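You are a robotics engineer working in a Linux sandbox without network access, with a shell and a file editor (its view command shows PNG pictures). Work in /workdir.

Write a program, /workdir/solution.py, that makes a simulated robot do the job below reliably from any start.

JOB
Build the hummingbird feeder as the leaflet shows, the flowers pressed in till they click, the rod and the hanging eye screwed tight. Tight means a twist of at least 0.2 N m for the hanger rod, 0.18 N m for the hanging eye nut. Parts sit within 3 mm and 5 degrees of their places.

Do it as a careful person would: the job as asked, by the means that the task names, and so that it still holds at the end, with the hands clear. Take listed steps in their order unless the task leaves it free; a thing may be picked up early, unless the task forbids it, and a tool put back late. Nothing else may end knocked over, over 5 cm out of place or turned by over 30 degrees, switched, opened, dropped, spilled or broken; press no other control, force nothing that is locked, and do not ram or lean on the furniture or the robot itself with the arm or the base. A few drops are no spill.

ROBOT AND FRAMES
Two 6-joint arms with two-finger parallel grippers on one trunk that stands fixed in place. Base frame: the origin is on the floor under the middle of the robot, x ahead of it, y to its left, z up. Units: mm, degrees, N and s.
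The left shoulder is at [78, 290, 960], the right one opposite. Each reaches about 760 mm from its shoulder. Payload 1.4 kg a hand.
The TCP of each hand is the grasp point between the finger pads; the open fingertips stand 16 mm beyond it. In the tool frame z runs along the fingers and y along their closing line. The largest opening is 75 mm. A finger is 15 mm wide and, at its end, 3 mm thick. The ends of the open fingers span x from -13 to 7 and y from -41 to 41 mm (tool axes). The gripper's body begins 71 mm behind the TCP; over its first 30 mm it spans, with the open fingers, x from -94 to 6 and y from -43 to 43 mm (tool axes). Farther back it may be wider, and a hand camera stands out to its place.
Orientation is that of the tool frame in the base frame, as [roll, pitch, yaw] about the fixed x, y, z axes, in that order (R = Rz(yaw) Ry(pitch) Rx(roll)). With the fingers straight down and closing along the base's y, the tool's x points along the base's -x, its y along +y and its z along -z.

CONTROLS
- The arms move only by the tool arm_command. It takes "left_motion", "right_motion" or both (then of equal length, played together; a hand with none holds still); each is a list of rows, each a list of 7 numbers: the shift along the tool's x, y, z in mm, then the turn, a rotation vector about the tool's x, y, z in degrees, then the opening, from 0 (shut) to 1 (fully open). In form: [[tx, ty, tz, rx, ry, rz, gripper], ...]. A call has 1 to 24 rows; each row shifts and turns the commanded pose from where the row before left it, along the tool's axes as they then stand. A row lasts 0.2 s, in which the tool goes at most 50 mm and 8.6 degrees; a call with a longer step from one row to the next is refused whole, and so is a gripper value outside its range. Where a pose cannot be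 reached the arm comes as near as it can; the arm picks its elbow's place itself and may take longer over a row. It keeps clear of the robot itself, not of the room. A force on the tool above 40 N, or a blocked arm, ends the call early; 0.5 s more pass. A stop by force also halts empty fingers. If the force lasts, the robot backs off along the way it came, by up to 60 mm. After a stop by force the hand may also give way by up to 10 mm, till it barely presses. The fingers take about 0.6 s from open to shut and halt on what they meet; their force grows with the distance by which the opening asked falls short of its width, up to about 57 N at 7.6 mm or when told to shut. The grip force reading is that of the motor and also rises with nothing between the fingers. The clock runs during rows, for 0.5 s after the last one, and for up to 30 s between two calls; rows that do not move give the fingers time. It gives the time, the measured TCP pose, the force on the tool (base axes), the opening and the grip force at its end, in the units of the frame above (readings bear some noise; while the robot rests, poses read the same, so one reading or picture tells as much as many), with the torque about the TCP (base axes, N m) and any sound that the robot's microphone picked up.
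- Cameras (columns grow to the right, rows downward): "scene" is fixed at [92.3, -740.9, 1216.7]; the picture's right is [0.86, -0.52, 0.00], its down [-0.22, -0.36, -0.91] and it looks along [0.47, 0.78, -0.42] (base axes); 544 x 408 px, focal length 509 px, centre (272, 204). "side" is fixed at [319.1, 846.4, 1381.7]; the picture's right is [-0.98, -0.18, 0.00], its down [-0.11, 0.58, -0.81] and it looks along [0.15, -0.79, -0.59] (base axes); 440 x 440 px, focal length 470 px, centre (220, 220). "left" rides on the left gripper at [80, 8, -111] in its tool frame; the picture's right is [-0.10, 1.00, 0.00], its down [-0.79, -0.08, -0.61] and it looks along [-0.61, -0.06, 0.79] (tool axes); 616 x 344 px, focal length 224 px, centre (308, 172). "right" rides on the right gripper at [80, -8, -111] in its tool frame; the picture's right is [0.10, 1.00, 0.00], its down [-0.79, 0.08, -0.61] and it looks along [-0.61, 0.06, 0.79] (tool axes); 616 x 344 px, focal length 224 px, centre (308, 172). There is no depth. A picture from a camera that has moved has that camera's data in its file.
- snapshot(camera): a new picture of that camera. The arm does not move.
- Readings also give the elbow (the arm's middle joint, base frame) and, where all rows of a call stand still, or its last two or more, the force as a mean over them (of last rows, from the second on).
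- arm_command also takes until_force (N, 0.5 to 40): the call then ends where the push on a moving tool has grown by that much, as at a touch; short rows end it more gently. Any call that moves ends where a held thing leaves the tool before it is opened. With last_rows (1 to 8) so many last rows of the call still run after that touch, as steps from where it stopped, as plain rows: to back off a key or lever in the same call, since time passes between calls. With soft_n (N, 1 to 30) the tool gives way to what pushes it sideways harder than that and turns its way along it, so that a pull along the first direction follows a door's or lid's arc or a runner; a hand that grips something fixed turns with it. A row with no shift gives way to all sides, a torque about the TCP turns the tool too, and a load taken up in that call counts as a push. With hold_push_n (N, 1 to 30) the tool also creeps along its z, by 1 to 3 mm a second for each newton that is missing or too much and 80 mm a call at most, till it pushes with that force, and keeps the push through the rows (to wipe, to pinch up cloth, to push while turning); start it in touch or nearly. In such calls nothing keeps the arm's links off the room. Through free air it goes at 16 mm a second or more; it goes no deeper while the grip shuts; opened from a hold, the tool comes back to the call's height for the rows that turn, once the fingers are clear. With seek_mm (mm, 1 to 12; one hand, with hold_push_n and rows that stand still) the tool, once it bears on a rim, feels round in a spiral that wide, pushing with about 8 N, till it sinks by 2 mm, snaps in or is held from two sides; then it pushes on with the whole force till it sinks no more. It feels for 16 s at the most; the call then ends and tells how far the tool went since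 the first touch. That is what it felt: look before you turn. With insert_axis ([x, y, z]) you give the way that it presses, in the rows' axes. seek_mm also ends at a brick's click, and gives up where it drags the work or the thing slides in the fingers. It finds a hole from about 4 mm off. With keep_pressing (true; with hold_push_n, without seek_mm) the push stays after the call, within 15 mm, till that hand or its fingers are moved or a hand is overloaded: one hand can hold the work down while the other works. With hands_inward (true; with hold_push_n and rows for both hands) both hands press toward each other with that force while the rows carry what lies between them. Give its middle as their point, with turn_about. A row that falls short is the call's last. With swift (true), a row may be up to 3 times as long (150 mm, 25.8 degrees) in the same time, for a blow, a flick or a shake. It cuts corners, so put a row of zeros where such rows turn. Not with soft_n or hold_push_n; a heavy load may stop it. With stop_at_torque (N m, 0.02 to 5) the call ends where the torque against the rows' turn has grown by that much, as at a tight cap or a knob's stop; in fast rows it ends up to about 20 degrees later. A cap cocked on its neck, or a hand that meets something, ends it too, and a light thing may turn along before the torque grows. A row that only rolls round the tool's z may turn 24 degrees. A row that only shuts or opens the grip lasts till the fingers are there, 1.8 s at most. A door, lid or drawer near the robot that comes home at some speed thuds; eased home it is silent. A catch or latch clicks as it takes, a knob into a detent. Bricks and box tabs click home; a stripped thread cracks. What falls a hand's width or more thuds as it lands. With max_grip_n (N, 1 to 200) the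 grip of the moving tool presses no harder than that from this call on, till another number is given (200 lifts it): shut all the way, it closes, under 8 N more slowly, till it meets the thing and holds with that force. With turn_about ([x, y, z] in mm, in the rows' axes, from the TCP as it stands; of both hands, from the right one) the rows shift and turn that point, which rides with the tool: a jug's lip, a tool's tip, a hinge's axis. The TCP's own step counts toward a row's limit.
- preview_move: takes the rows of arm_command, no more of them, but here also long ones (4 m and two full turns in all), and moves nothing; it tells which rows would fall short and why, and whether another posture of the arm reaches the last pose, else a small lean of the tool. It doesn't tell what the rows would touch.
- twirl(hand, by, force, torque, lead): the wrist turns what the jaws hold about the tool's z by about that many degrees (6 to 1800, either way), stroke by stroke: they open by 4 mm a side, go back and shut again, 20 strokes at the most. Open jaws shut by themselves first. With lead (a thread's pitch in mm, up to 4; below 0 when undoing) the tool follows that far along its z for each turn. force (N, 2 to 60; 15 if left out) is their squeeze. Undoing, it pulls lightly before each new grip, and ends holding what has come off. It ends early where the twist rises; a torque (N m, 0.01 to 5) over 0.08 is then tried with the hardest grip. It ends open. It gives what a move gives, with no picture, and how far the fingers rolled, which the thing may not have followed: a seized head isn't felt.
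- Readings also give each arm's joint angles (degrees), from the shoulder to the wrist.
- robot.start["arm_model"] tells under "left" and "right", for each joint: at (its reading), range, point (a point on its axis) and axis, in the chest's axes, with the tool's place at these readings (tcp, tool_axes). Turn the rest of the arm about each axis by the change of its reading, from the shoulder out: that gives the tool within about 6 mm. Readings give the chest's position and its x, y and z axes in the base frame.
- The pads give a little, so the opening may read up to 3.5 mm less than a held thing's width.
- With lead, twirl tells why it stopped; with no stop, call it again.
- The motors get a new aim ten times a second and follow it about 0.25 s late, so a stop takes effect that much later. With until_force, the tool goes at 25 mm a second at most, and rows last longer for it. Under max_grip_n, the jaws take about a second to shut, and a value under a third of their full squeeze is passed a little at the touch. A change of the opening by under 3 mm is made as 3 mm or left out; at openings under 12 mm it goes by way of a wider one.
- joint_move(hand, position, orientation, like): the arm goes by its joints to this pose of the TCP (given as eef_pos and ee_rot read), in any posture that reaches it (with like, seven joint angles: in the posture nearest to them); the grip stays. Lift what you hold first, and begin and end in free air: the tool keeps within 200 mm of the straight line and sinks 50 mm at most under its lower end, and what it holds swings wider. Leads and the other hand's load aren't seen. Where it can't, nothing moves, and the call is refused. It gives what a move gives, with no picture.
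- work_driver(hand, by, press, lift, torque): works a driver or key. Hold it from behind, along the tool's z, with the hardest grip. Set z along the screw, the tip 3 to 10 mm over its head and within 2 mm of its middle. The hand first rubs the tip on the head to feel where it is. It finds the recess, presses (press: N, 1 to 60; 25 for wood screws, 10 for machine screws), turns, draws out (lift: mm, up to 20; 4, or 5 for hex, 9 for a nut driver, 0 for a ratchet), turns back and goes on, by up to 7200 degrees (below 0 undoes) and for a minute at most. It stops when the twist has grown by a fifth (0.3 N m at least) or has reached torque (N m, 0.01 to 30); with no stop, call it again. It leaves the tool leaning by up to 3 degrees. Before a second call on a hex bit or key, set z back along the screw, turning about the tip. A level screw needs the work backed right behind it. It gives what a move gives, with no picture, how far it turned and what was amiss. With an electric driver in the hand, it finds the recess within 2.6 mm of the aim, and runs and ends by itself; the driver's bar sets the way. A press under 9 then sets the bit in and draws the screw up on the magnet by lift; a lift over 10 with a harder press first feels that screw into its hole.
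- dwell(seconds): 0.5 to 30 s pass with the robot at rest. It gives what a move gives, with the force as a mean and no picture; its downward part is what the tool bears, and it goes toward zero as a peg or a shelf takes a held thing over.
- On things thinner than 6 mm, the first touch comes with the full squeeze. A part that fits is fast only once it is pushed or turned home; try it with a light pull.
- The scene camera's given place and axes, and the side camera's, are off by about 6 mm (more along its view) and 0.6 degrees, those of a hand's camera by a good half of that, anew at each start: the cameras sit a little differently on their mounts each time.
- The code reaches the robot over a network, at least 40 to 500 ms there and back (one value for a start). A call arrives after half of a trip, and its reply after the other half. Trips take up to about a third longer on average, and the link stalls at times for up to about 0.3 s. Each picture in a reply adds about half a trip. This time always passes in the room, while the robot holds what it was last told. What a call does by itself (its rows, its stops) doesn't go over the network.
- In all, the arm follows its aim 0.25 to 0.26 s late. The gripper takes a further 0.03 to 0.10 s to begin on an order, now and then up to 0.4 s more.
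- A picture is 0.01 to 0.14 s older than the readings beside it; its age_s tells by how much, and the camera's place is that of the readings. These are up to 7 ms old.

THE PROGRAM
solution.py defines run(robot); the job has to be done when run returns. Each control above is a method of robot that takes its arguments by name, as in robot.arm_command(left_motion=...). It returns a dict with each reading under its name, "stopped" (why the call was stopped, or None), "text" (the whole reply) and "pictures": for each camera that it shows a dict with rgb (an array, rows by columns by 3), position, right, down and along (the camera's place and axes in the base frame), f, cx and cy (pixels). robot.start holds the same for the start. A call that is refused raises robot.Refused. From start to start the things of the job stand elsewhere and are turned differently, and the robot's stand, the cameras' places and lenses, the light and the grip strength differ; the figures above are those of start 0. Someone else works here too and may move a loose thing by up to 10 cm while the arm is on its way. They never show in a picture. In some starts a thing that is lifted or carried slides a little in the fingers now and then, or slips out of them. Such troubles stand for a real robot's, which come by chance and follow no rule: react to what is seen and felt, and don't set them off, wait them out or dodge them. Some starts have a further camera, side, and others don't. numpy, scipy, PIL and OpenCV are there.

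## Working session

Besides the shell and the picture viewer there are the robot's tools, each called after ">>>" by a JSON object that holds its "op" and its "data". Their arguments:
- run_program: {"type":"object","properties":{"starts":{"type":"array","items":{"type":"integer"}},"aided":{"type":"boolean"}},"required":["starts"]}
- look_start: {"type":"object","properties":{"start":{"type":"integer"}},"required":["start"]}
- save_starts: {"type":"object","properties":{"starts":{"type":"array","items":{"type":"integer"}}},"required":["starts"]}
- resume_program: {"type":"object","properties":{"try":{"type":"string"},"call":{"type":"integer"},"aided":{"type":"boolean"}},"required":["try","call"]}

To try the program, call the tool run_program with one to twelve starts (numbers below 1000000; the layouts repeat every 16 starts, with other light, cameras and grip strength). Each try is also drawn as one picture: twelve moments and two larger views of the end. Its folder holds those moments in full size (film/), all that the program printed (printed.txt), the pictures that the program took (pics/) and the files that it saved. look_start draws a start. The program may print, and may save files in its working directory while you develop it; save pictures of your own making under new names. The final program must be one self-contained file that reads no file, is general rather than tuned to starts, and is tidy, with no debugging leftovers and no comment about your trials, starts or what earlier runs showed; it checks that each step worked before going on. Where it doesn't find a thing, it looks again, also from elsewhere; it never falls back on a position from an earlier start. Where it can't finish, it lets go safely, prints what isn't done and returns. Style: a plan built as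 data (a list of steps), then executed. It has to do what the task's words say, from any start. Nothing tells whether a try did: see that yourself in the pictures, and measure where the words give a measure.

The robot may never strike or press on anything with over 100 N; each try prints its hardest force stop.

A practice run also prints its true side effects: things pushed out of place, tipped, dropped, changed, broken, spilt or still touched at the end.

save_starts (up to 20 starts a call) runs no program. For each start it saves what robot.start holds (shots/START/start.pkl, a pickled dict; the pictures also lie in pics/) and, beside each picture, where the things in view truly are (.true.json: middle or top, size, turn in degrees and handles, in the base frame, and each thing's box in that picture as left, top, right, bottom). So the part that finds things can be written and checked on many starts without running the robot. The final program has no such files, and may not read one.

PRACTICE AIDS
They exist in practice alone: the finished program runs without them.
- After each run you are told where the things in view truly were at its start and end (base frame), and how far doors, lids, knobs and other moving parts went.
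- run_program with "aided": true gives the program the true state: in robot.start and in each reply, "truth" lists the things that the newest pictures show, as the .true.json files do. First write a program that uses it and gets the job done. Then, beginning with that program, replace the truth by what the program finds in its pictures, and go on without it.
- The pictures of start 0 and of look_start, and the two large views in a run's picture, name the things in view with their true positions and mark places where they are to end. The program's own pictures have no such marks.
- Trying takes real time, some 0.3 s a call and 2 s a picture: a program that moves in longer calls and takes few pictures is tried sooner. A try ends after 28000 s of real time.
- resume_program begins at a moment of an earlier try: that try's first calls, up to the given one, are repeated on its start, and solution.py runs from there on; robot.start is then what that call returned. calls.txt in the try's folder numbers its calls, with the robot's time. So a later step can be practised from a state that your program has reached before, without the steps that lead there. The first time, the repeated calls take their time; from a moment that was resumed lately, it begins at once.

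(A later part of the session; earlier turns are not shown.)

>>> {"op": "run_program", "data": {"starts": [1,3,4,6,7,14], "aided": true}}

```text
start 1: the program ran to its end; ended at 227 s after 139 calls; force stops 0; side effects: none; picture: runs/014_start1/film.png
truly, at the start (base frame, mm): nectar basin middle [437.0, 224.0, 778.0], turned -90.0 degrees; feeder cover middle [409.0, 525.0, 758.0], turned -80.0 degrees; perch ring middle [412.0, 40.0, 752.0], turned 97.0 degrees; feeder rain roof middle [625.0, 478.0, 766.0], turned 94.0 degrees; ant moat cup middle [595.0, 78.0, 758.0], turned -19.0 degrees; hanger rod middle [465.0, -166.0, 813.0], turned -90.0 degrees; hanging eye nut middle [533.0, -198.0, 756.0], turned -107.0 degrees; flower port middle [600.0, 199.0, 756.0], turned 43.0 degrees; flower port middle [312.0, 304.0, 747.0], turned -179.0 degrees; flower port middle [552.0, 320.0, 756.0], turned 24.0 degrees; flower port middle [639.0, 263.0, 756.0], turned 163.0 degrees; feeder parts board middle [497.0, 224.0, 744.0], turned -90.0 degrees
truly, at the end (base frame, mm): nectar basin middle [435.0, 225.0, 778.0], turned -90.0 degrees; feeder cover middle [435.0, 225.0, 787.0], turned -119.0 degrees; perch ring middle [412.0, 40.0, 752.0], turned 97.0 degrees; feeder rain roof middle [625.0, 478.0, 766.0], turned 94.0 degrees; ant moat cup middle [595.0, 78.0, 758.0], turned -19.0 degrees; hanger rod middle [465.0, -166.0, 813.0], turned -90.0 degrees; hanging eye nut middle [533.0, -198.0, 756.0], turned -107.0 degrees; flower port middle [600.0, 199.0, 756.0], turned 43.0 degrees; flower port middle [312.0, 304.0, 747.0], turned -179.0 degrees; flower port middle [396.0, 246.0, 786.0], turned 18.0 degrees; flower port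 middle [639.0, 263.0, 756.0], turned 163.0 degrees; meter cupboard door middle [840.0, 549.0, 1180.0], turned to 0.0 degrees (shut 0.0, open 105.0); feeder leaflet middle [806.0, -23.0, 868.0], turned -94.0 degrees; feeder parts board middle [497.0, 224.0, 744.0], turned -90.0 degrees
truly, parts that move: meter cupboard door turns from 0 (shut) to 105 (open) degrees: 0 at the start, 0 to 0 on the way, 0 at the end

start 3: the program ran to its end; ended at 339 s after 180 calls; force stops 0; side effects: feeder flower2 on the floor; picture: runs/014_start3/film.png
truly, at the start (base frame, mm): nectar basin middle [475.0, 63.0, 778.0], turned 177.0 degrees; feeder cover middle [448.0, 320.0, 758.0], turned -80.0 degrees; perch ring middle [468.0, -230.0, 752.0], turned -102.0 degrees; feeder rain roof middle [657.0, 137.0, 766.0], turned 72.0 degrees; ant moat cup middle [621.0, -136.0, 758.0], turned 76.0 degrees; hanger rod middle [508.0, -370.0, 813.0], turned -90.0 degrees; hanging eye nut middle [375.0, -401.0, 756.0], turned 124.0 degrees; flower port middle [355.0, 175.0, 743.0], turned -131.0 degrees; flower port middle [380.0, -62.0, 756.0], turned 59.0 degrees; flower port middle [468.0, 200.0, 756.0], turned -90.0 degrees; flower port middle [675.0, 1.0, 756.0], turned -12.0 degrees; feeder parts board middle [538.0, 20.0, 744.0], turned -90.0 degrees
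truly, at the end (base frame, mm):

start 4: the program ran to its end; ended at 580 s after 367 calls; force stops 0; side effects: none; picture: runs/014_start4/film.png
truly, at the start (base frame, mm): nectar basin middle [478.0, 170.0, 778.0], turned -90.0 degrees; feeder cover middle [448.0, 470.0, 758.0], turned -80.0 degrees; perch ring middle [430.0, -46.0, 752.0], turned -19.0 degrees; feeder rain roof middle [660.0, 364.0, 766.0], turned 128.0 degrees; ant moat cup middle [620.0, 45.0, 758.0], turned 103.0 degrees; hanger rod middle [508.0, -220.0, 813.0], turned -90.0 degrees; hanging eye nut middle [536.0, -270.0, 747.0], turned 136.0 degrees; flower port middle [635.0, 189.0, 756.0], turned 5.0 degrees; flower port middle [358.0, 98.0, 747.0], turned 104.0 degrees; flower port middle [377.0, 278.0, 756.0], turned -4.0 degrees; flower port middle [468.0, 290.0, 756.0], turned -90.0 degrees
truly, at the end (base frame, mm): nectar basin middle [444.0, 121.0, 778.0], turned 10.0 degrees; feeder cover middle [444.0, 120.0, 787.0], turned -25.0 degrees; perch ring middle [430.0, -46.0, 752.0], turned -19.0 degrees; feeder rain roof middle [445.0, 121.0, 881.0], turned 88.0 degrees; ant moat cup middle [620.0, 45.0, 758.0], turned 103.0 degrees; hanger rod middle [444.0, 121.0, 871.0], turned 126.0 degrees; hanging eye nut middle [536.0, -270.0, 747.0], turned 136.0 degrees; flower port middle [635.0, 189.0, 756.0], turned 5.0 degrees; flower port middle [358.0, 98.0, 747.0], turned 104.0 degrees; flower port middle [377.0, 278.0, 756.0], turned -4.0 degrees; flower port middle [468.0, 290.0, 756.0], turned -90.0 degrees; feeder parts board middle [538.0, 170.0, 744.0], turned -90.0 degrees

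start 6: the program ran to its end; ended at 28 s after 18 calls; force stops 0; side effects: feeder cover is still touched; picture: runs/014_start6/film.png
truly, at the start (base frame, mm): nectar basin middle [555.0, 68.0, 778.0], turned 138.0 degrees; feeder cover middle [461.0, 381.0, 758.0], turned -80.0 degrees; perch ring middle [564.0, -163.0, 752.0], turned 89.0 degrees; feeder rain roof middle [718.0, 303.0, 766.0], turned 5.0 degrees; ant moat cup middle [390.0, 11.0, 758.0], turned -57.0 degrees; hanger rod middle [515.0, -310.0, 813.0], turned -90.0 degrees; hanging eye nut middle [441.0, -94.0, 756.0], turned 74.0 degrees; flower port middle [431.0, 81.0, 756.0], turned -11.0 degrees; flower port middle [522.0, 253.0, 756.0], turned 178.0 degrees; flower port middle [480.0, 261.0, 756.0], turned -90.0 degrees; flower port middle [586.0, 310.0, 756.0], turned -153.0 degrees
truly, at the end (base frame, mm): nectar basin middle [555.0, 68.0, 778.0], turned 138.0 degrees; feeder cover middle [460.0, 381.0, 784.0], turned -80.0 degrees; perch ring middle [564.0, -163.0, 752.0], turned 89.0 degrees; feeder rain roof middle [718.0, 303.0, 766.0], turned 5.0 degrees; ant moat cup middle [390.0, 11.0, 758.0], turned -57.0 degrees; hanger rod middle [515.0, -310.0, 813.0], turned -90.0 degrees; hanging eye nut middle [441.0, -94.0, 756.0], turned 74.0 degrees; flower port middle [431.0, 81.0, 756.0], turned -11.0 degrees; flower port middle [522.0, 253.0, 756.0], turned 178.0 degrees; flower port middle [480.0, 261.0, 756.0], turned -90.0 degrees; flower port middle [586.0, 310.0, 756.0], turned -153.0 degrees; feeder parts board middle [548.0, 80.0, 744.0], turned -90.0 degrees; feeder leaflet middle [870.0, -171.0, 868.0], turned -95.0 degrees

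start 7: the program ran to its end; ended at 343 s after 211 calls; force stops 0; side effects: none; picture: runs/014_start7/film.png
truly, at the start (base frame, mm): nectar basin middle [478.0, 73.0, 778.0], turned -89.0 degrees; feeder cover middle [412.0, 358.0, 758.0], turned -11.0 degrees; perch ring middle [474.0, -177.0, 752.0], turned -101.0 degrees; feeder rain roof middle [672.0, 272.0, 766.0], turned 147.0 degrees; ant moat cup middle [589.0, 18.0, 758.0], turned -79.0 degrees; hanger rod middle [517.0, -316.0, 813.0], turned -89.0 degrees; hanging eye nut middle [407.0, -364.0, 747.0], turned 131.0 degrees; flower port middle [382.0, 131.0, 756.0], turned 79.0 degrees; flower port middle [590.0, 77.0, 756.0], turned -174.0 degrees; flower port middle [449.0, 158.0, 752.0], turned -69.0 degrees; flower port middle [486.0, -33.0, 756.0], turned 108.0 degrees; feeder parts board middle [538.0, 74.0, 744.0], turned -89.0 degrees
truly, at the end (base frame, mm): nectar basin middle [489.0, 52.0, 778.0], turned 116.0 degrees; feeder cover middle [489.0, 52.0, 787.0], turned 159.0 degrees; perch ring middle [474.0, -177.0, 752.0], turned -101.0 degrees; feeder rain roof middle [672.0, 272.0, 766.0], turned 147.0 degrees; ant moat cup middle [589.0, 18.0, 758.0], turned -79.0 degrees; hanger rod middle [489.0, 52.0, 877.0], turned 115.0 degrees; hanging eye nut middle [407.0, -364.0, 747.0], turned 131.0 degrees; flower port middle [530.0, 36.0, 787.0], turned -94.0 degrees; flower port middle [590.0, 77.0, 756.0], turned -174.0 degrees; flower port middle [449.0, 158.0, 752.0], turned -69.0 degrees; flower port middle [486.0, -33.0, 756.0], turned 108.0 degrees; feeder parts board middle [538.0, 74.0, 744.0], turned -89.0 degrees

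start 14: the program ran to its end; ended at 200 s after 146 calls; force stops 0; side effects: none; picture: runs/014_start14/film.png
truly, at the start (base frame, mm): nectar basin middle [468.0, -18.0, 778.0], turned -69.0 degrees; feeder cover middle [448.0, 320.0, 758.0], turned -80.0 degrees; perch ring middle [468.0, -230.0, 752.0], turned -102.0 degrees; feeder rain roof middle [694.0, 240.0, 766.0], turned 9.0 degrees; ant moat cup middle [609.0, -23.0, 758.0], turned 145.0 degrees; hanger rod middle [508.0, -370.0, 813.0], turned -90.0 degrees; hanging eye nut middle [449.0, -412.0, 747.0], turned -178.0 degrees; flower port middle [605.0, 84.0, 756.0], turned 96.0 degrees; flower port middle [377.0, 181.0, 756.0], turned -153.0 degrees; flower port middle [511.0, 206.0, 756.0], turned -111.0 degrees; flower port middle [662.0, 106.0, 756.0], turned -127.0 degrees; feeder parts board middle [538.0, 20.0, 744.0], turned -90.0 degrees
truly, at the end (base frame, mm): nectar basin middle [460.0, -17.0, 778.0], turned -74.0 degrees; feeder cover middle [482.0, 39.0, 790.0], turned 148.0 degrees; perch ring middle [468.0, -230.0, 752.0], turned -102.0 degrees; feeder rain roof middle [694.0, 240.0, 766.0], turned 9.0 degrees; ant moat cup middle [609.0, -23.0, 758.0], turned 145.0 degrees; hanger rod middle [575.0, 160.0, 756.0], turned -171.0 degrees; hanging eye nut middle [449.0, -412.0, 747.0], turned -178.0 degrees; flower port middle [605.0, 84.0, 756.0], turned 96.0 degrees; flower port middle [441.0, -46.0, 757.0], turned 169.0 degrees; flower port middle [511.0, 206.0, 756.0], turned -111.0 degrees; flower port middle [662.0, 106.0, 756.0], turned -127.0 degrees; feeder parts board middle [538.0, 20.0, 744.0], turned -90.0 degrees
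```

```bash
cd /workdir/runs; cut -c1-260 014_start4/log.txt | grep -v 'approach\|CHECKPOINT\| back '
```

```text
[8 14] cover left cost 0.1 pitch 0
[16 25] took 25.1 32.8 [-0.3  0.1 26.7]
[23 34]     aim 8.8 [2.1, 1.4, -0.6] tilt 0.7 ['co', 'baco']
[28 40]     aim 6.2 [-0.8, -1.7, 0.1] tilt 0.6 ['baco', 'baco']
[32 45]     aim 4.5 [-0.0, -0.5, -0.1] tilt 0.4 ['co', 'baco']
[37 52]     aim 6.0 [-1.0, 0.2, 0.4] tilt 0.7 ['baco', 'baco']
[39 54]     dipped -7.5 [-1.0, 0.6, 0.2] cover [-1, 0, 70] yaw -120 tilt 1
[40 56]     lower 19.1 [4.8, -1.0, -1.1]
[41 58]     lower 10.0 [0.4, 0.2, 0.7]
[42 59]     lower -0.3 [0.6, -0.0, 0.4]
[43 59] lowered [0.7, 0.2, 28.7, 0.2, -30.0] basin [479, 170, 778] yaw -90 tilt 0 | cover [0, 0, 43] yaw -120 tilt 1
[48 63] released ['co', 'co'] [0.6, 0.2, 29.1, 0.8, -29.7] basin [479, 170, 778] yaw -90 tilt 0 | cover [0, 0, 43] yaw -120 tilt 0
[92 144] TROUBLE the flower is nowhere to be seen
[96 150] rod right cost 3.9 pitch 45
[105 164] took 5.2 34.5 [69.6  0.3 74.3]
[112 174]     aim 1.4 [8.9, 4.5, -2.3] tilt 2.0 ['coro', 'coro']
[117 180]     aim 6.1 [-2.8, 4.7, -0.4] tilt 0.4 ['ro', 'coro']
[122 187]     aim 9.1 [2.1, 0.7, -0.5] tilt 0.2 ['ro', 'coro']
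[127 193]     aim 4.6 [0.8, -0.5, -0.0] tilt 0.1 ['ro', 'coro']
[129 196]     dipped 0.3 [-0.8, -1.4, 2.3] rod [-2, 0, 138] yaw -60 tilt 1
[129 196] sweep 30.0 -22.5
[131 198] turned 22.5 9.3 lag [0.5, 2.0, -2.6, 2.0, 1.4, 0.9] F [-3.8 -5.3 -3.1] T [0.08, -0.06, 0.07] basin [477, 172, 779] yaw -106 tilt 1 | cover [0, 1, 44] yaw -136 tilt 1 | rod [1, 0, 135] yaw -81 tilt 1
[135 200] open [0.2, -0.3, 65.6, 0.3, 8.8] ['coro', 'coro'] basin [477, 172, 778] yaw -106 tilt 0 | rod [0, 0, 134] yaw -81 tilt 0
[136 203] turner left 15 90.0 -127.5
[146 224] turned 152.5 8.9 lag [-0.2, 1.2, -1.2, 1.8, -0.6, -1.4] F [-3.2  0.8 -1.5] T [-0.13, -0.03, 0.06] basin [478, 169, 778] yaw -114 tilt 0 | cover [0, 0, 43] yaw -144 tilt 0 | rod [0, 0, 134] yaw 152 tilt 0
[148 228] turned 240.0 8.6 lag [-0.1, 1.0, -0.8, 0.8, 0.5, -0.8] F [-4.3  0.7 -1.5] T [-0.04, -0.01, 0.06] basin [476, 167, 778] yaw -126 tilt 0 | cover [0, 0, 43] yaw -157 tilt 0 | rod [-1, 0, 133] yaw 65 tilt 0
[152 230] open [0.8, -0.4, 64.3, 0.4, 149.5] ['coro', 'coro'] basin [476, 167, 778] yaw -126 tilt 0 | rod [0, 0, 133] yaw 65 tilt 0
[158 244] turned 370.0 6.9 lag [-0.1, 1.2, -0.6, 1.3, -0.2, -1.3] F [-2.2  0.2  0.7] T [-0.01, -0.05, 0.05] basin [473, 168, 778] yaw -131 tilt 0 | cover [0, 0, 43] yaw -161 tilt 0 | rod [0, 0, 133] yaw -55 tilt 0
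[160 249] turned 457.5 6.6 lag [-0.1, 1.3, -0.8, 0.4, 0.4, -1.3] F [-4.7  1.5  0.1] T [-0.07, -0.01, 0.06] basin [476, 170, 778] yaw -137 tilt 0 | cover [0, 0, 43] yaw -168 tilt 0 | rod [0, 0, 133] yaw -141 tilt 0
[164 251] open [1.0, -0.1, 63.8, 0.3, -67.1] ['coro', 'coro'] basin [476, 170, 778] yaw -137 tilt 0 | rod [0, 0, 133] yaw -141 tilt 0
[170 265] turned 587.5 6.4 lag [-0.3, 1.3, -0.8, 1.4, -0.5, -1.3] F [-3.   0.8  0.1] T [-0.07, -0.06, 0.04] basin [476, 169, 778] yaw -152 tilt 0 | cover [1, 0, 43] yaw 178 tilt 0 | rod [0, -1, 132] yaw 92 tilt 0
[172 269] turned 675.0 6.4 lag [-0.4, 1.6, -1.4, 1.5, 0.9, -1.6] F [-3.8  0.1  0.1] T [-0.06, 0.13, 0.04] basin [476, 166, 779] yaw -157 tilt 0 | cover [0, 1, 43] yaw 173 tilt 0 | rod [-1, 1, 132] yaw 6 tilt 1
[176 270] open [0.1, -0.9, 62.9, 0.6, 76.8] ['coro', 'coro'] basin [476, 166, 778] yaw -157 tilt 0 | rod [0, 0, 132] yaw 6 tilt 0
[182 284] turned 805.0 5.4 lag [-0.3, 1.0, -0.6, 1.2, -0.4, -1.2] F [-3.8  1.  -0.2] T [-0.06, -0.15, 0.07] basin [477, 163, 778] yaw -167 tilt 0 | cover [1, 1, 43] yaw 163 tilt 0 | rod [0, 0, 132] yaw -118 tilt 0
[184 289] turned 892.5 5.0 lag [-0.4, 1.3, -1.2, 0.8, 0.7, -1.2] F [-4.4  1.2 -0. ] T [-0.05, 0.04, 0.06] basin [473, 163, 778] yaw 173 tilt 0 | cover [1, 0, 43] yaw 142 tilt 0 | rod [0, 0, 131] yaw 155 tilt 0
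[188 291] open [0.2, -1.3, 62.2, 0.6, -146.9] ['coro', 'coro'] basin [473, 163, 778] yaw 173 tilt 0 | rod [0, 0, 131] yaw 155 tilt 0
[194 305] turned 1022.5 5.0 lag [-0.2, 1.3, -1.3, 1.9, -0.5, -1.5] F [-2.3  0.7  0.5] T [-0.01, 0.03, 0.06] basin [473, 162, 778] yaw 169 tilt 0 | cover [1, 0, 43] yaw 138 tilt 0 | rod [0, 0, 131] yaw 33 tilt 0
[196 309] turned 1110.0 4.7 lag [-0.4, 1.0, -0.9, 0.8, 0.9, -1.0] F [-4.6  0.7 -0. ] T [-0.03, 0.03, 0.08] basin [472, 160, 778] yaw 159 tilt 0 | cover [0, 0, 43] yaw 128 tilt 0 | rod [0, 0, 131] yaw -55 tilt 0
[200 311] open [0.2, -1.0, 61.8, 0.3, -10.3] ['coro', 'coro'] basin [472, 160, 778] yaw 159 tilt 0 | rod [0, 0, 131] yaw -55 tilt 0
[206 325] turned 1240.0 4.8 lag [-0.2, 1.1, -1.0, 1.4, -0.6, -1.1] F [-3.1  1.  -0.2] T [-0.06, -0.03, 0.06] basin [472, 156, 778] yaw 147 tilt 0 | cover [1, 0, 43] yaw 115 tilt 0 | rod [0, 0, 130] yaw -177 tilt 0
[208 330] turned 1327.5 4.5 lag [-0.2, 1.1, -1.0, 1.1, 0.8, -1.2] F [-3.2  0.4 -0. ] T [0.02, 0.07, 0.11] basin [468, 153, 778] yaw 133 tilt 0 | cover [1, 0, 43] yaw 101 tilt 0 | rod [0, 0, 130] yaw 96 tilt 0
[212 331] open [0.5, 0.2, 61.0, 0.7, 132.0] ['coro', 'coro'] basin [468, 153, 778] yaw 133 tilt 0 | rod [0, 0, 130] yaw 96 tilt 0
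[218 345] turned 1457.5 3.6 lag [-0.3, 1.3, -1.2, 1.5, -0.5, -0.9] F [-3.8  0.4  0. ] T [0.05, 0.02, 0.1] basin [469, 150, 778] yaw 127 tilt 0 | cover [0, -1, 43] yaw 96 tilt 0 | rod [0, 0, 130] yaw -28 tilt 0
[220 349] turned 1545.0 3.5 lag [-0.4, 1.5, -1.6, 1.4, 0.9, -1.5] F [-4.2  0.3  0. ] T [0.02, 0.04, 0.06] basin [465, 147, 778] yaw 110 tilt 0 | cover [0, 0, 43] yaw 78 tilt 0 | rod [0, 1, 129] yaw -115 tilt 0
[224 351] open [-0.2, -1.3, 60.5, 0.8, -82.5] ['coro', 'coro'] basin [465, 147, 778] yaw 110 tilt 0 | rod [0, 0, 129] yaw -115 tilt 0
[230 365] turned 1675.0 3.1 lag [-0.3, 1.0, -0.6, 1.0, -0.7, -1.4] F [-3.8  0.8  0.1] T [0.02, -0.04, 0.03] basin [466, 143, 778] yaw 102 tilt 0 | cover [0, -1, 43] yaw 70 tilt 0 | rod [0, 0, 129] yaw 123 tilt 0
[232 370] turned 1762.5 2.7 lag [-0.5, 1.6, -1.6, 1.3, 0.8, -1.5] F [-4.5  0.9 -0.1] T [0.02, -0.01, 0.04] basin [459, 141, 778] yaw 88 tilt 0 | cover [0, 0, 43] yaw 55 tilt 0 | rod [0, 0, 129] yaw 36 tilt 0
[236 371] open [0.1, -0.7, 59.8, 0.5, 67.4] ['coro', 'coro'] basin [459, 141, 778] yaw 88 tilt 0 | rod [0, 0, 129] yaw 36 tilt 0
[242 385] turned 1892.5 2.6 lag [-0.4, 1.0, -0.7, 1.2, -0.7, -1.1] F [-3.   1.5 -0. ] T [0.04, 0.05, 0.08] basin [461, 137, 778] yaw 78 tilt 0 | cover [0, -1, 43] yaw 45 tilt 0 | rod [0, 0, 128] yaw -89 tilt 0
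[244 390] turned 1980.0 2.4 lag [-0.5, 1.0, -0.6, 1.0, 1.0, -1.3] F [-4.1  0.6  0.1] T [0.06, -0.03, 0.08] basin [456, 132, 778] yaw 65 tilt 0 | cover [0, 0, 43] yaw 32 tilt 0 | rod [0, 1, 128] yaw -176 tilt 0
[248 392] open [0.2, -1.0, 59.7, 0.9, -151.5] ['coro', 'coro'] basin [456, 132, 778] yaw 65 tilt 0 | rod [0, 0, 128] yaw -176 tilt 0
[254 406] turned 2110.0 2.2 lag [-0.4, 1.1, -1.1, 1.6, -0.7, -1.1] F [-3.8  1.9 -0.1] T [-0.06, -0.03, 0.02] basin [457, 128, 778] yaw 56 tilt 0 | cover [0, -1, 43] yaw 23 tilt 0 | rod [0, 0, 128] yaw 62 tilt 0
[256 410] turned 2197.5 2.0 lag [-0.5, 1.4, -1.6, 1.5, 0.8, -1.3] F [-4.2  0.9  0.2] T [-0.03, 0.01, 0.08] basin [450, 126, 778] yaw 40 tilt 0 | cover [0, 0, 43] yaw 6 tilt 0 | rod [0, 0, 127] yaw -24 tilt 0
[260 412] open [0.4, -1.0, 59.1, 0.8, -8.6] ['coro', 'coro'] basin [450, 126, 778] yaw 40 tilt 0 | rod [0, 0, 127] yaw -24 tilt 0
[266 426] turned 2327.5 1.6 lag [-0.4, 1.0, -1.2, 1.5, -0.8, -1.1] F [-3.3  1.6  0.1] T [-0.05, -0.07, 0.08] basin [450, 122, 778] yaw 31 tilt 0 | cover [0, 0, 43] yaw -3 tilt 0 | rod [0, 0, 127] yaw -148 tilt 0
[268 431] turned 2415.0 1.4 lag [-0.5, 1.0, -1.2, 1.4, 0.5, -1.3] F [-4.   1.6  0.1] T [0.02, -0.05, 0.03] basin [446, 120, 778] yaw 10 tilt 0 | cover [-1, 0, 43] yaw -25 tilt 0 | rod [0, 0, 127] yaw 125 tilt 0
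[272 433] open [0.6, -0.8, 58.4, 0.5, 144.6] ['coro', 'coro'] basin [446, 120, 778] yaw 10 tilt 0 | rod [0, 0, 127] yaw 125 tilt 0
[280 444] rod [0.5, -0.1, 58.2, 0.2, 4.7]
[280 444] roof left cost 2.6 pitch 30
[288 457] took 27.0 32.8 [19.1  0.1 41.9]
[295 467]     aim 12.3 [2.8, 1.4, -0.1] tilt 0.4 ['ro', 'ro']
[300 474]     aim 3.8 [0.6, -0.5, -0.0] tilt 0.3 ['ro', 'ro']
[305 480]     aim 3.7 [1.0, -2.0, -0.1] tilt 0.4 ['ro', 'ro']
[310 487]     aim 3.4 [1.1, -0.0, -0.1] tilt 0.4 ['ro', 'ro']
[312 489]     dipped -8.0 [0.5, 0.0, 1.0] roof [-1, 1, 186] yaw 88 tilt 1
[313 491]     lower 40.2 [3.0, -0.9, 0.3]
[314 493]     lower 26.0 [0.3, 0.1, 0.8]
[315 494]     lower 11.4 [0.1, 0.1, 0.3]
[316 496]     lower 1.6 [-0.8, 0.5, 3.2]
[317 498]     lower 1.5 [-0.8, 0.7, 5.1]
[318 498] lowered [0.8, -1.2, 116.8, 0.4, -40.3] basin [444, 121, 778] yaw 10 tilt 0 | roof [1, 0, 137] yaw 88 tilt 0
[323 501] released ['roro', 'roro'] [1.0, 0.0, 116.6, 0.4, -40.3] basin [444, 121, 778] yaw 10 tilt 0 | roof [1, 0, 137] yaw 88 tilt 0
[367 580] Traceback (most recent call last):
  File "solution.py", line 1616, in run
    j=fetch(R,b,name); j.start()
  File "solution.py", line 1566, in fetch
    if p.shape.radius<30 or not p.sure: b.locate(p)
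                                        ~~~~~~~~^^^
  File "solution.py", line 1340, in locate
    raise Trouble('the %s is nowhere to be seen' % part.kind)
<run_path>.Trouble: the cup is nowhere to be seen
```

```bash
cd /workdir/runs; for s in 1 3 6 14; do echo == $s; cut -c1-230 014_start$s/log.txt | grep -v 'approach\|CHECKPOINT\| back \|\^\^\|File' | head -42; done
```

```text
== 1
[8 14] cover left cost 0.1 pitch 0
[16 26] took 25.0 31.7 [-1.7  0.1 28.1]
[23 35]     aim 9.4 [2.4, 0.5, -0.8] tilt 0.2 ['co', 'baco']
[26 37]     aim 3.7 [-0.1, 0.1, 0.0] tilt 0.1 ['co', 'baco']
[28 40]     dipped -5.1 [-0.6, 0.5, -0.2] cover [0, 1, 72] yaw -118 tilt 1
[29 42]     lower 19.1 [2.0, 0.2, 5.4]
[30 43]     lower 18.9 [2.6, -0.5, 10.4]
[32 60]     sought -14.9 [-0.2, 0.1, 6.6] ['time: 60.1', 'left_eef_pos: [434.5, 226.6, 822.1]'] basin [437, 224, 778] yaw -90 tilt 0 | cover [0, 1, 62] yaw -118 tilt 0
[33 62]     lower 18.6 [2.3, -0.2, 17.4]
[34 62] lowered [-1.5, 0.9, 47.6, 0.1, -30.2] basin [437, 224, 778] yaw -90 tilt 0 | cover [-1, 1, 62] yaw -118 tilt 0
[39 66] released ['co', 'co'] [-0.6, 0.2, 28.8, 0.2, -30.1] basin [437, 225, 778] yaw -90 tilt 0 | cover [-1, -1, 43] yaw -118 tilt 0
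[43 72] flower 1 left cost 1.0 pitch 8
[53 87] took 29.2 13.8 [ 1.5  0.  26.9]
[60 95]     aim 11.2 [1.0, 1.4, -0.3] tilt 0.8 ['co', 'co']
[65 102]     aim 4.3 [0.9, -0.0, -0.4] tilt 0.2 ['co', 'co']
[70 108]     aim 4.7 [-0.2, 0.3, 0.1] tilt 0.2 ['co', 'co']
[72 110]     dipped -6.4 [-1.0, -0.5, 3.5] flower [-39, 21, 44] yaw 18 tilt 1
[73 112] grip 28.9
[74 114] press 12 -0.6 lag [-0.0, 2.7, 1.6, -1.2, -0.0, 0.0] F [-0.2  0.4  7.5] T [-0.06, -0.1, 0.0] None
[75 115] press 22 -1.5 lag [-0.0, 5.0, 2.8, -2.3, -0.1, 0.1] F [ 0.   0.3 18.6] T [-0.05, -0.17, 0.04] None
[76 117] SOUND heard: snap
[76 117] press 30 -3.5 lag [-0.0, 6.8, 3.4, -3.1, -0.1, 0.1] F [-0.2  0.5 26.2] T [-0.24, -0.34, 0.0] snap
[78 118] lowered [-42.0, 24.7, 29.5, 1.7, -14.6] basin [435, 225, 778] yaw -90 tilt 0 | flower [-39, 21, 41] yaw 18 tilt 0
[83 122] released ['cofl', 'cofl'] [-38.8, 22.3, 31.0, 0.5, -15.5] basin [435, 225, 778] yaw -90 tilt 0 | flower [-39, 21, 42] yaw 18 tilt 0
[139 226] Traceback (most recent call last):
    j=fetch(R,b,'rod'); h=j.h; rod=j.p; j.start(); R.mark('rod')
    if p.shape.radius<30 or not p.sure: b.locate(p)
    raise Trouble('the %s is nowhere to be seen' % part.kind)
<run_path>.Trouble: the rod is nowhere to be seen

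== 3
[8 14] cover left cost 0.1 pitch 8
[17 29] took 25.1 33.1 [ 1.2 -0.  28.4]
[24 39]     aim 6.4 [1.4, -0.2, -0.4] tilt 0.3 ['baco', 'baco']
[29 46]     aim 3.2 [3.9, -1.6, -1.4] tilt 1.9 ['co', 'baco']
[34 53]     aim 2.1 [0.9, -0.9, -0.4] tilt 0.1 ['co', 'baco']
[39 61]     aim 4.1 [1.8, -2.6, -0.9] tilt 0.1 ['co', 'baco']
[41 64]     dipped 0.8 [-1.3, 1.4, 2.1] cover [-2, 4, 77] yaw -106 tilt 0
[43 82]     sought 0.6 [-0.6, 0.4, 6.3] ['time: 81.7', 'left_eef_pos: [469.0, 63.1, 838.2]'] basin [475, 63, 778] yaw 177 tilt 0 | cover [-1, 4, 77] yaw -106 tilt 1
[44 84]     lower 32.9 [-3.7, 2.9, 9.5]
[46 101]     sought 0.3 [-0.8, 0.6, 7.0] ['time: 101.2', 'left_eef_pos: [469.1, 63.0, 837.9]'] basin [475, 63, 778] yaw 177 tilt 0 | cover [-1, 4, 77] yaw -107 tilt 2
[47 104]     lower 32.9 [-3.2, 2.6, 10.4]
[48 104] lowered [-3.3, 1.8, 61.9, 0.2, -14.6] basin [475, 63, 778] yaw 177 tilt 0 | cover [-1, 4, 77] yaw -106 tilt 1
[53 108] released ['', ''] [0.0, 0.0, 29.0, 0.0, -15.0] basin [472, 65, 778] yaw 177 tilt 0 | cover [-49, 37, 49] yaw -106 tilt 30
[57 114] flower 1 left cost 0.7 pitch 0
[66 129] took 29.1 9.5 [-0.5  0.6 29.8]
[73 138]     aim 16.1 [4.2, 1.1, -1.3] tilt 2.3 ['fl', 'ba']
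[78 145]     aim 11.8 [4.8, -1.6, -2.1] tilt 0.3 ['', '']
[83 153]     aim 9.2 [3.9, 0.2, -1.4] tilt 0.2 ['', '']
[88 160]     aim 4.6 [-0.9, 2.7, 0.9] tilt 1.0 ['', 'fl']
[90 163]     dipped 5.9 [-0.6, -2.7, 12.0] flower [-43, 10, 64] yaw -108 tilt 39
[92 180]     sought 6.1 [-2.0, -0.7, 7.5] ['time: 180.5', 'left_eef_pos: [430.3, 65.9, 816.9]'] basin [479, 67, 778] yaw -180 tilt 0 | flower [-43, 10, 64] yaw -107 tilt 41
[93 183]     lower 11.3 [-3.9, 0.1, 13.1]
[94 184] grip 26.2
[95 186] press 12 10.5 lag [-0.1, 3.5, 1.6, -1.7, 0.4, -0.3] F [-0.4 -2.  19.6] T [0.18, -0.14, -0.04] None
[96 188] press 22 7.1 lag [-0.1, 6.3, 2.4, -2.8, 0.8, -0.4] F [-1.3 -1.6 27.3] T [0.19, -0.26, -0.04] None
[97 189] press 30 1.8 lag [-0.2, 7.9, 3.4, -4.2, 1.1, -0.5] F [-3.2 -1.  31.7] T [0.18, -0.31, -0.03] None
[98 191] STOPPED stopped in row 3 (left hand): the arm was blocked (hand on something outside); the commanded pose is now the measured one
[98 191] press 36 12.9 lag [0.0, 0.0, 0.0, -0.0, 0.0, 0.0] F [-4.2 -0.6 35.1] T [0.09, -0.13, 0.0] None
[100 192] lowered [-40.0, 8.6, 44.2, 1.8, -30.2] basin [480, 67, 778] yaw -179 tilt 0 | flower [-45, 10, 64] yaw -110 tilt 40
[102 196] SOUND heard: thud
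[105 196] released ['', ''] [-42.5, 11.4, 31.0, 0.0, -30.0] 
[131 248] rod right cost 1.6 pitch 30
[141 264] took 5.0 35.0 [48.8  0.1 91.8]
[148 275]     aim 4.1 [7.6, 1.9, -1.9] tilt 1.6 ['ro', 'ro']
[153 283]     aim 6.1 [-5.0, -0.6, 1.1] tilt 1.1 ['ro', 'ro']
[158 290]     aim 6.4 [1.9, 3.5, -1.0] tilt 0.3 ['ro', 'ro']
[161 293]     aim 6.1 [0.1, 0.3, -0.1] tilt 0.3 ['ro', 'ro']
[163 296]     dipped 6.2 [0.2, -0.1, 5.6] 
[165 314]     sought 5.5 [-0.2, -0.1, 6.4] ['time: 313.9', 'left_eef_pos: [302.4, 151.0, 993.5]'] 
[165 314] sweep 45.0 -45.0
[167 317] turned 45.0 16.1 lag [0.1, 0.7, -0.1, 1.1, 0.2, 0.5] F [-3.  -3.5  3.5] T [0.05, -0.03, 0.08] 
[171 319] open [3.8, 3.3, 72.9, 3.6, 0.7] ['ro', 'ro'] 
== 6
[8 13] cover left cost 0.8 pitch 15
[17 25] took 23.8 34.9 [ 4.1  0.  28.6]
[18 28] Traceback (most recent call last):
    j=fetch(R,b,'cover'); j.start()
    b.watch(h,put(s.goal(seat.mouth),seat.aim*UP),s.tool(seat.clear),s.tool(0)); b.move(h,s.tool(seat.clear)); b.measure(h,s.p)
    return hand.go(pose, **options)
    raise Trouble('the %s arm does not reach' % self.side)
<run_path>.Trouble: the left arm does not reach

== 14
[8 11] cover left cost 0.4 pitch 15
[16 22] took 23.5 36.8 [ 4.9  0.1 29.6]
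[23 30]     aim 8.9 [2.1, -2.5, -1.0] tilt 0.0 ['baco', 'baco']
[28 35]     aim 1.9 [-1.1, -2.2, -0.2] tilt 0.1 ['baco', 'baco']
[33 41]     aim 1.2 [2.4, 2.1, -0.2] tilt 0.7 ['baco', 'baco']
[38 46]     aim 0.7 [2.0, -2.2, -0.9] tilt 0.5 ['co', 'baco']
[40 48]     dipped 0.6 [-2.5, 1.6, 1.6] cover [-2, 3, 77] yaw -118 tilt 1
[42 66]     sought -0.7 [0.3, -0.6, 6.0] ['time: 65.5', 'left_eef_pos: [465.1, -5.2, 835.1]'] basin [468, -18, 778] yaw -69 tilt 0 | cover [-1, 3, 77] yaw -118 tilt 3
[43 67]     lower 32.6 [-3.8, 2.9, 10.2]
[45 84]     sought -0.0 [-1.2, 1.1, 7.3] ['time: 84.0', 'left_eef_pos: [464.5, -8.2, 837.2]'] basin [468, -18, 778] yaw -69 tilt 0 | cover [-1, 3, 77] yaw -119 tilt 2
[46 86]     lower 33.8 [2.5, -1.3, 9.2]
[47 86] lowered [-2.7, 2.5, 62.8, 0.5, -30.3] basin [468, -18, 778] yaw -69 tilt 0 | cover [-2, 3, 77] yaw -119 tilt 0
[52 89] released ['', ''] [0.0, 0.0, 29.0, 0.0, -29.9] basin [466, -17, 778] yaw -69 tilt 0 | cover [-52, 28, 46] yaw -123 tilt 30
[56 94] flower 1 left cost 1.4 pitch 15
[65 106] took 29.0 11.9 [ 2.4 -0.1 31.9]
[72 115]     aim 14.5 [1.3, -2.9, -1.0] tilt 0.8 ['', '']
[77 120]     aim 6.2 [0.6, -0.5, -0.3] tilt 0.3 ['', 'ba']
[82 126]     aim 5.4 [0.1, 0.3, 0.0] tilt 0.4 ['', 'ba']
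[84 128]     dipped -2.6 [-2.5, 2.8, 0.8] flower [-18, -40, 46] yaw -177 tilt 1
[85 129]     lower -5.4 [4.6, -3.6, -0.2]
[86 130] grip 29.0
[87 131] press 12 -13.6 lag [-0.0, 4.1, 1.0, 1.6, -0.1, 0.0] F [-0.2  0.9  8.3] T [-0.11, 0.04, -0.01] None
[88 133] press 22 -16.1 lag [-0.0, 7.4, 2.8, 2.0, 0.5, 0.0] F [-1.5  1.3 17.6] T [-0.16, 0.1, -0.03] None
[89 134] press 30 -20.7 lag [-0.0, 10.0, 3.7, 2.5, 1.8, -0.3] F [-1.   0.8 25.4] T [-0.13, 0.05, -0.02] None
[90 135] STOPPED stopped in row 4 (left hand): the arm was blocked (hand on something outside); the commanded pose is now the measured one
[90 135] press 36 -16.5 lag [0.0, -0.0, 0.0, 0.0, -0.0, 0.0] F [-1.6  1.6 29.3] T [-0.09, 0.01, 0.02] None
[92 137] lowered [-27.0, -35.0, 18.9, 1.5, -29.7] basin [463, -14, 778] yaw -73 tilt 0 | flower [-20, -40, 29] yaw -176 tilt 2
[97 140] released ['', ''] [-22.0, -38.1, 31.0, 0.0, -30.0] basin [460, -17, 778] yaw -74 tilt 0 | flower [-19, -37, 16] yaw -177 tilt 0
[99 143] rod right cost 0.5 pitch 15
[107 154] took 5.0 36.9 [23.3 -0.1 99.5]
[114 163]     aim 5.8 [6.2, -4.1, -0.9] tilt 1.0 ['ro', 'ro']
[119 168]     aim 6.1 [1.3, 1.9, -0.7] tilt 0.1 ['ro', 'ro']
[124 174]     aim 5.9 [1.2, 0.5, -0.4] tilt 0.0 ['ro', 'ro']
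[129 180]     aim 5.7 [-1.6, -0.5, 0.5] tilt 0.6 ['ro', 'ro']
[131 182]     dipped 5.2 [1.4, 0.5, 6.4] rod [9, 4, 145] yaw -45 tilt 0
[131 182] sweep 60.0 -52.5
[133 184] turned 52.5 17.2 lag [-0.2, 1.6, -1.8, 1.7, 0.3, 1.1] F [-3.5 -2.6 -0.4] T [-0.01, 0.01, 0.01] basin [460, -18, 778] yaw -74 tilt 0 | cover [22, 57, 46] yaw 148 tilt 30 | rod [6, 3, 145] yaw -97 tilt 1
[137 185] open [1.9, -0.1, 73.7, 2.5, -7.4] ['', 'ro'] basin [460, -18, 778] yaw -74 tilt 0 | rod [18, 4, 143] yaw -97 tilt 10
[138 188] turner right 22 90.0 -37.5
[146 200] Traceback (most recent call last):
    b.measure(h,rod); C=axis_frame(b,rod); say('back',rel(b,rod),(inv(h.pose)@C@spin(a)@tool)[:3,3]); b.grasp(h,rod,30); at=a; R.mark(f'stroke{i}')
    raise Trouble('the fingers missed the %s' % part.kind)
```

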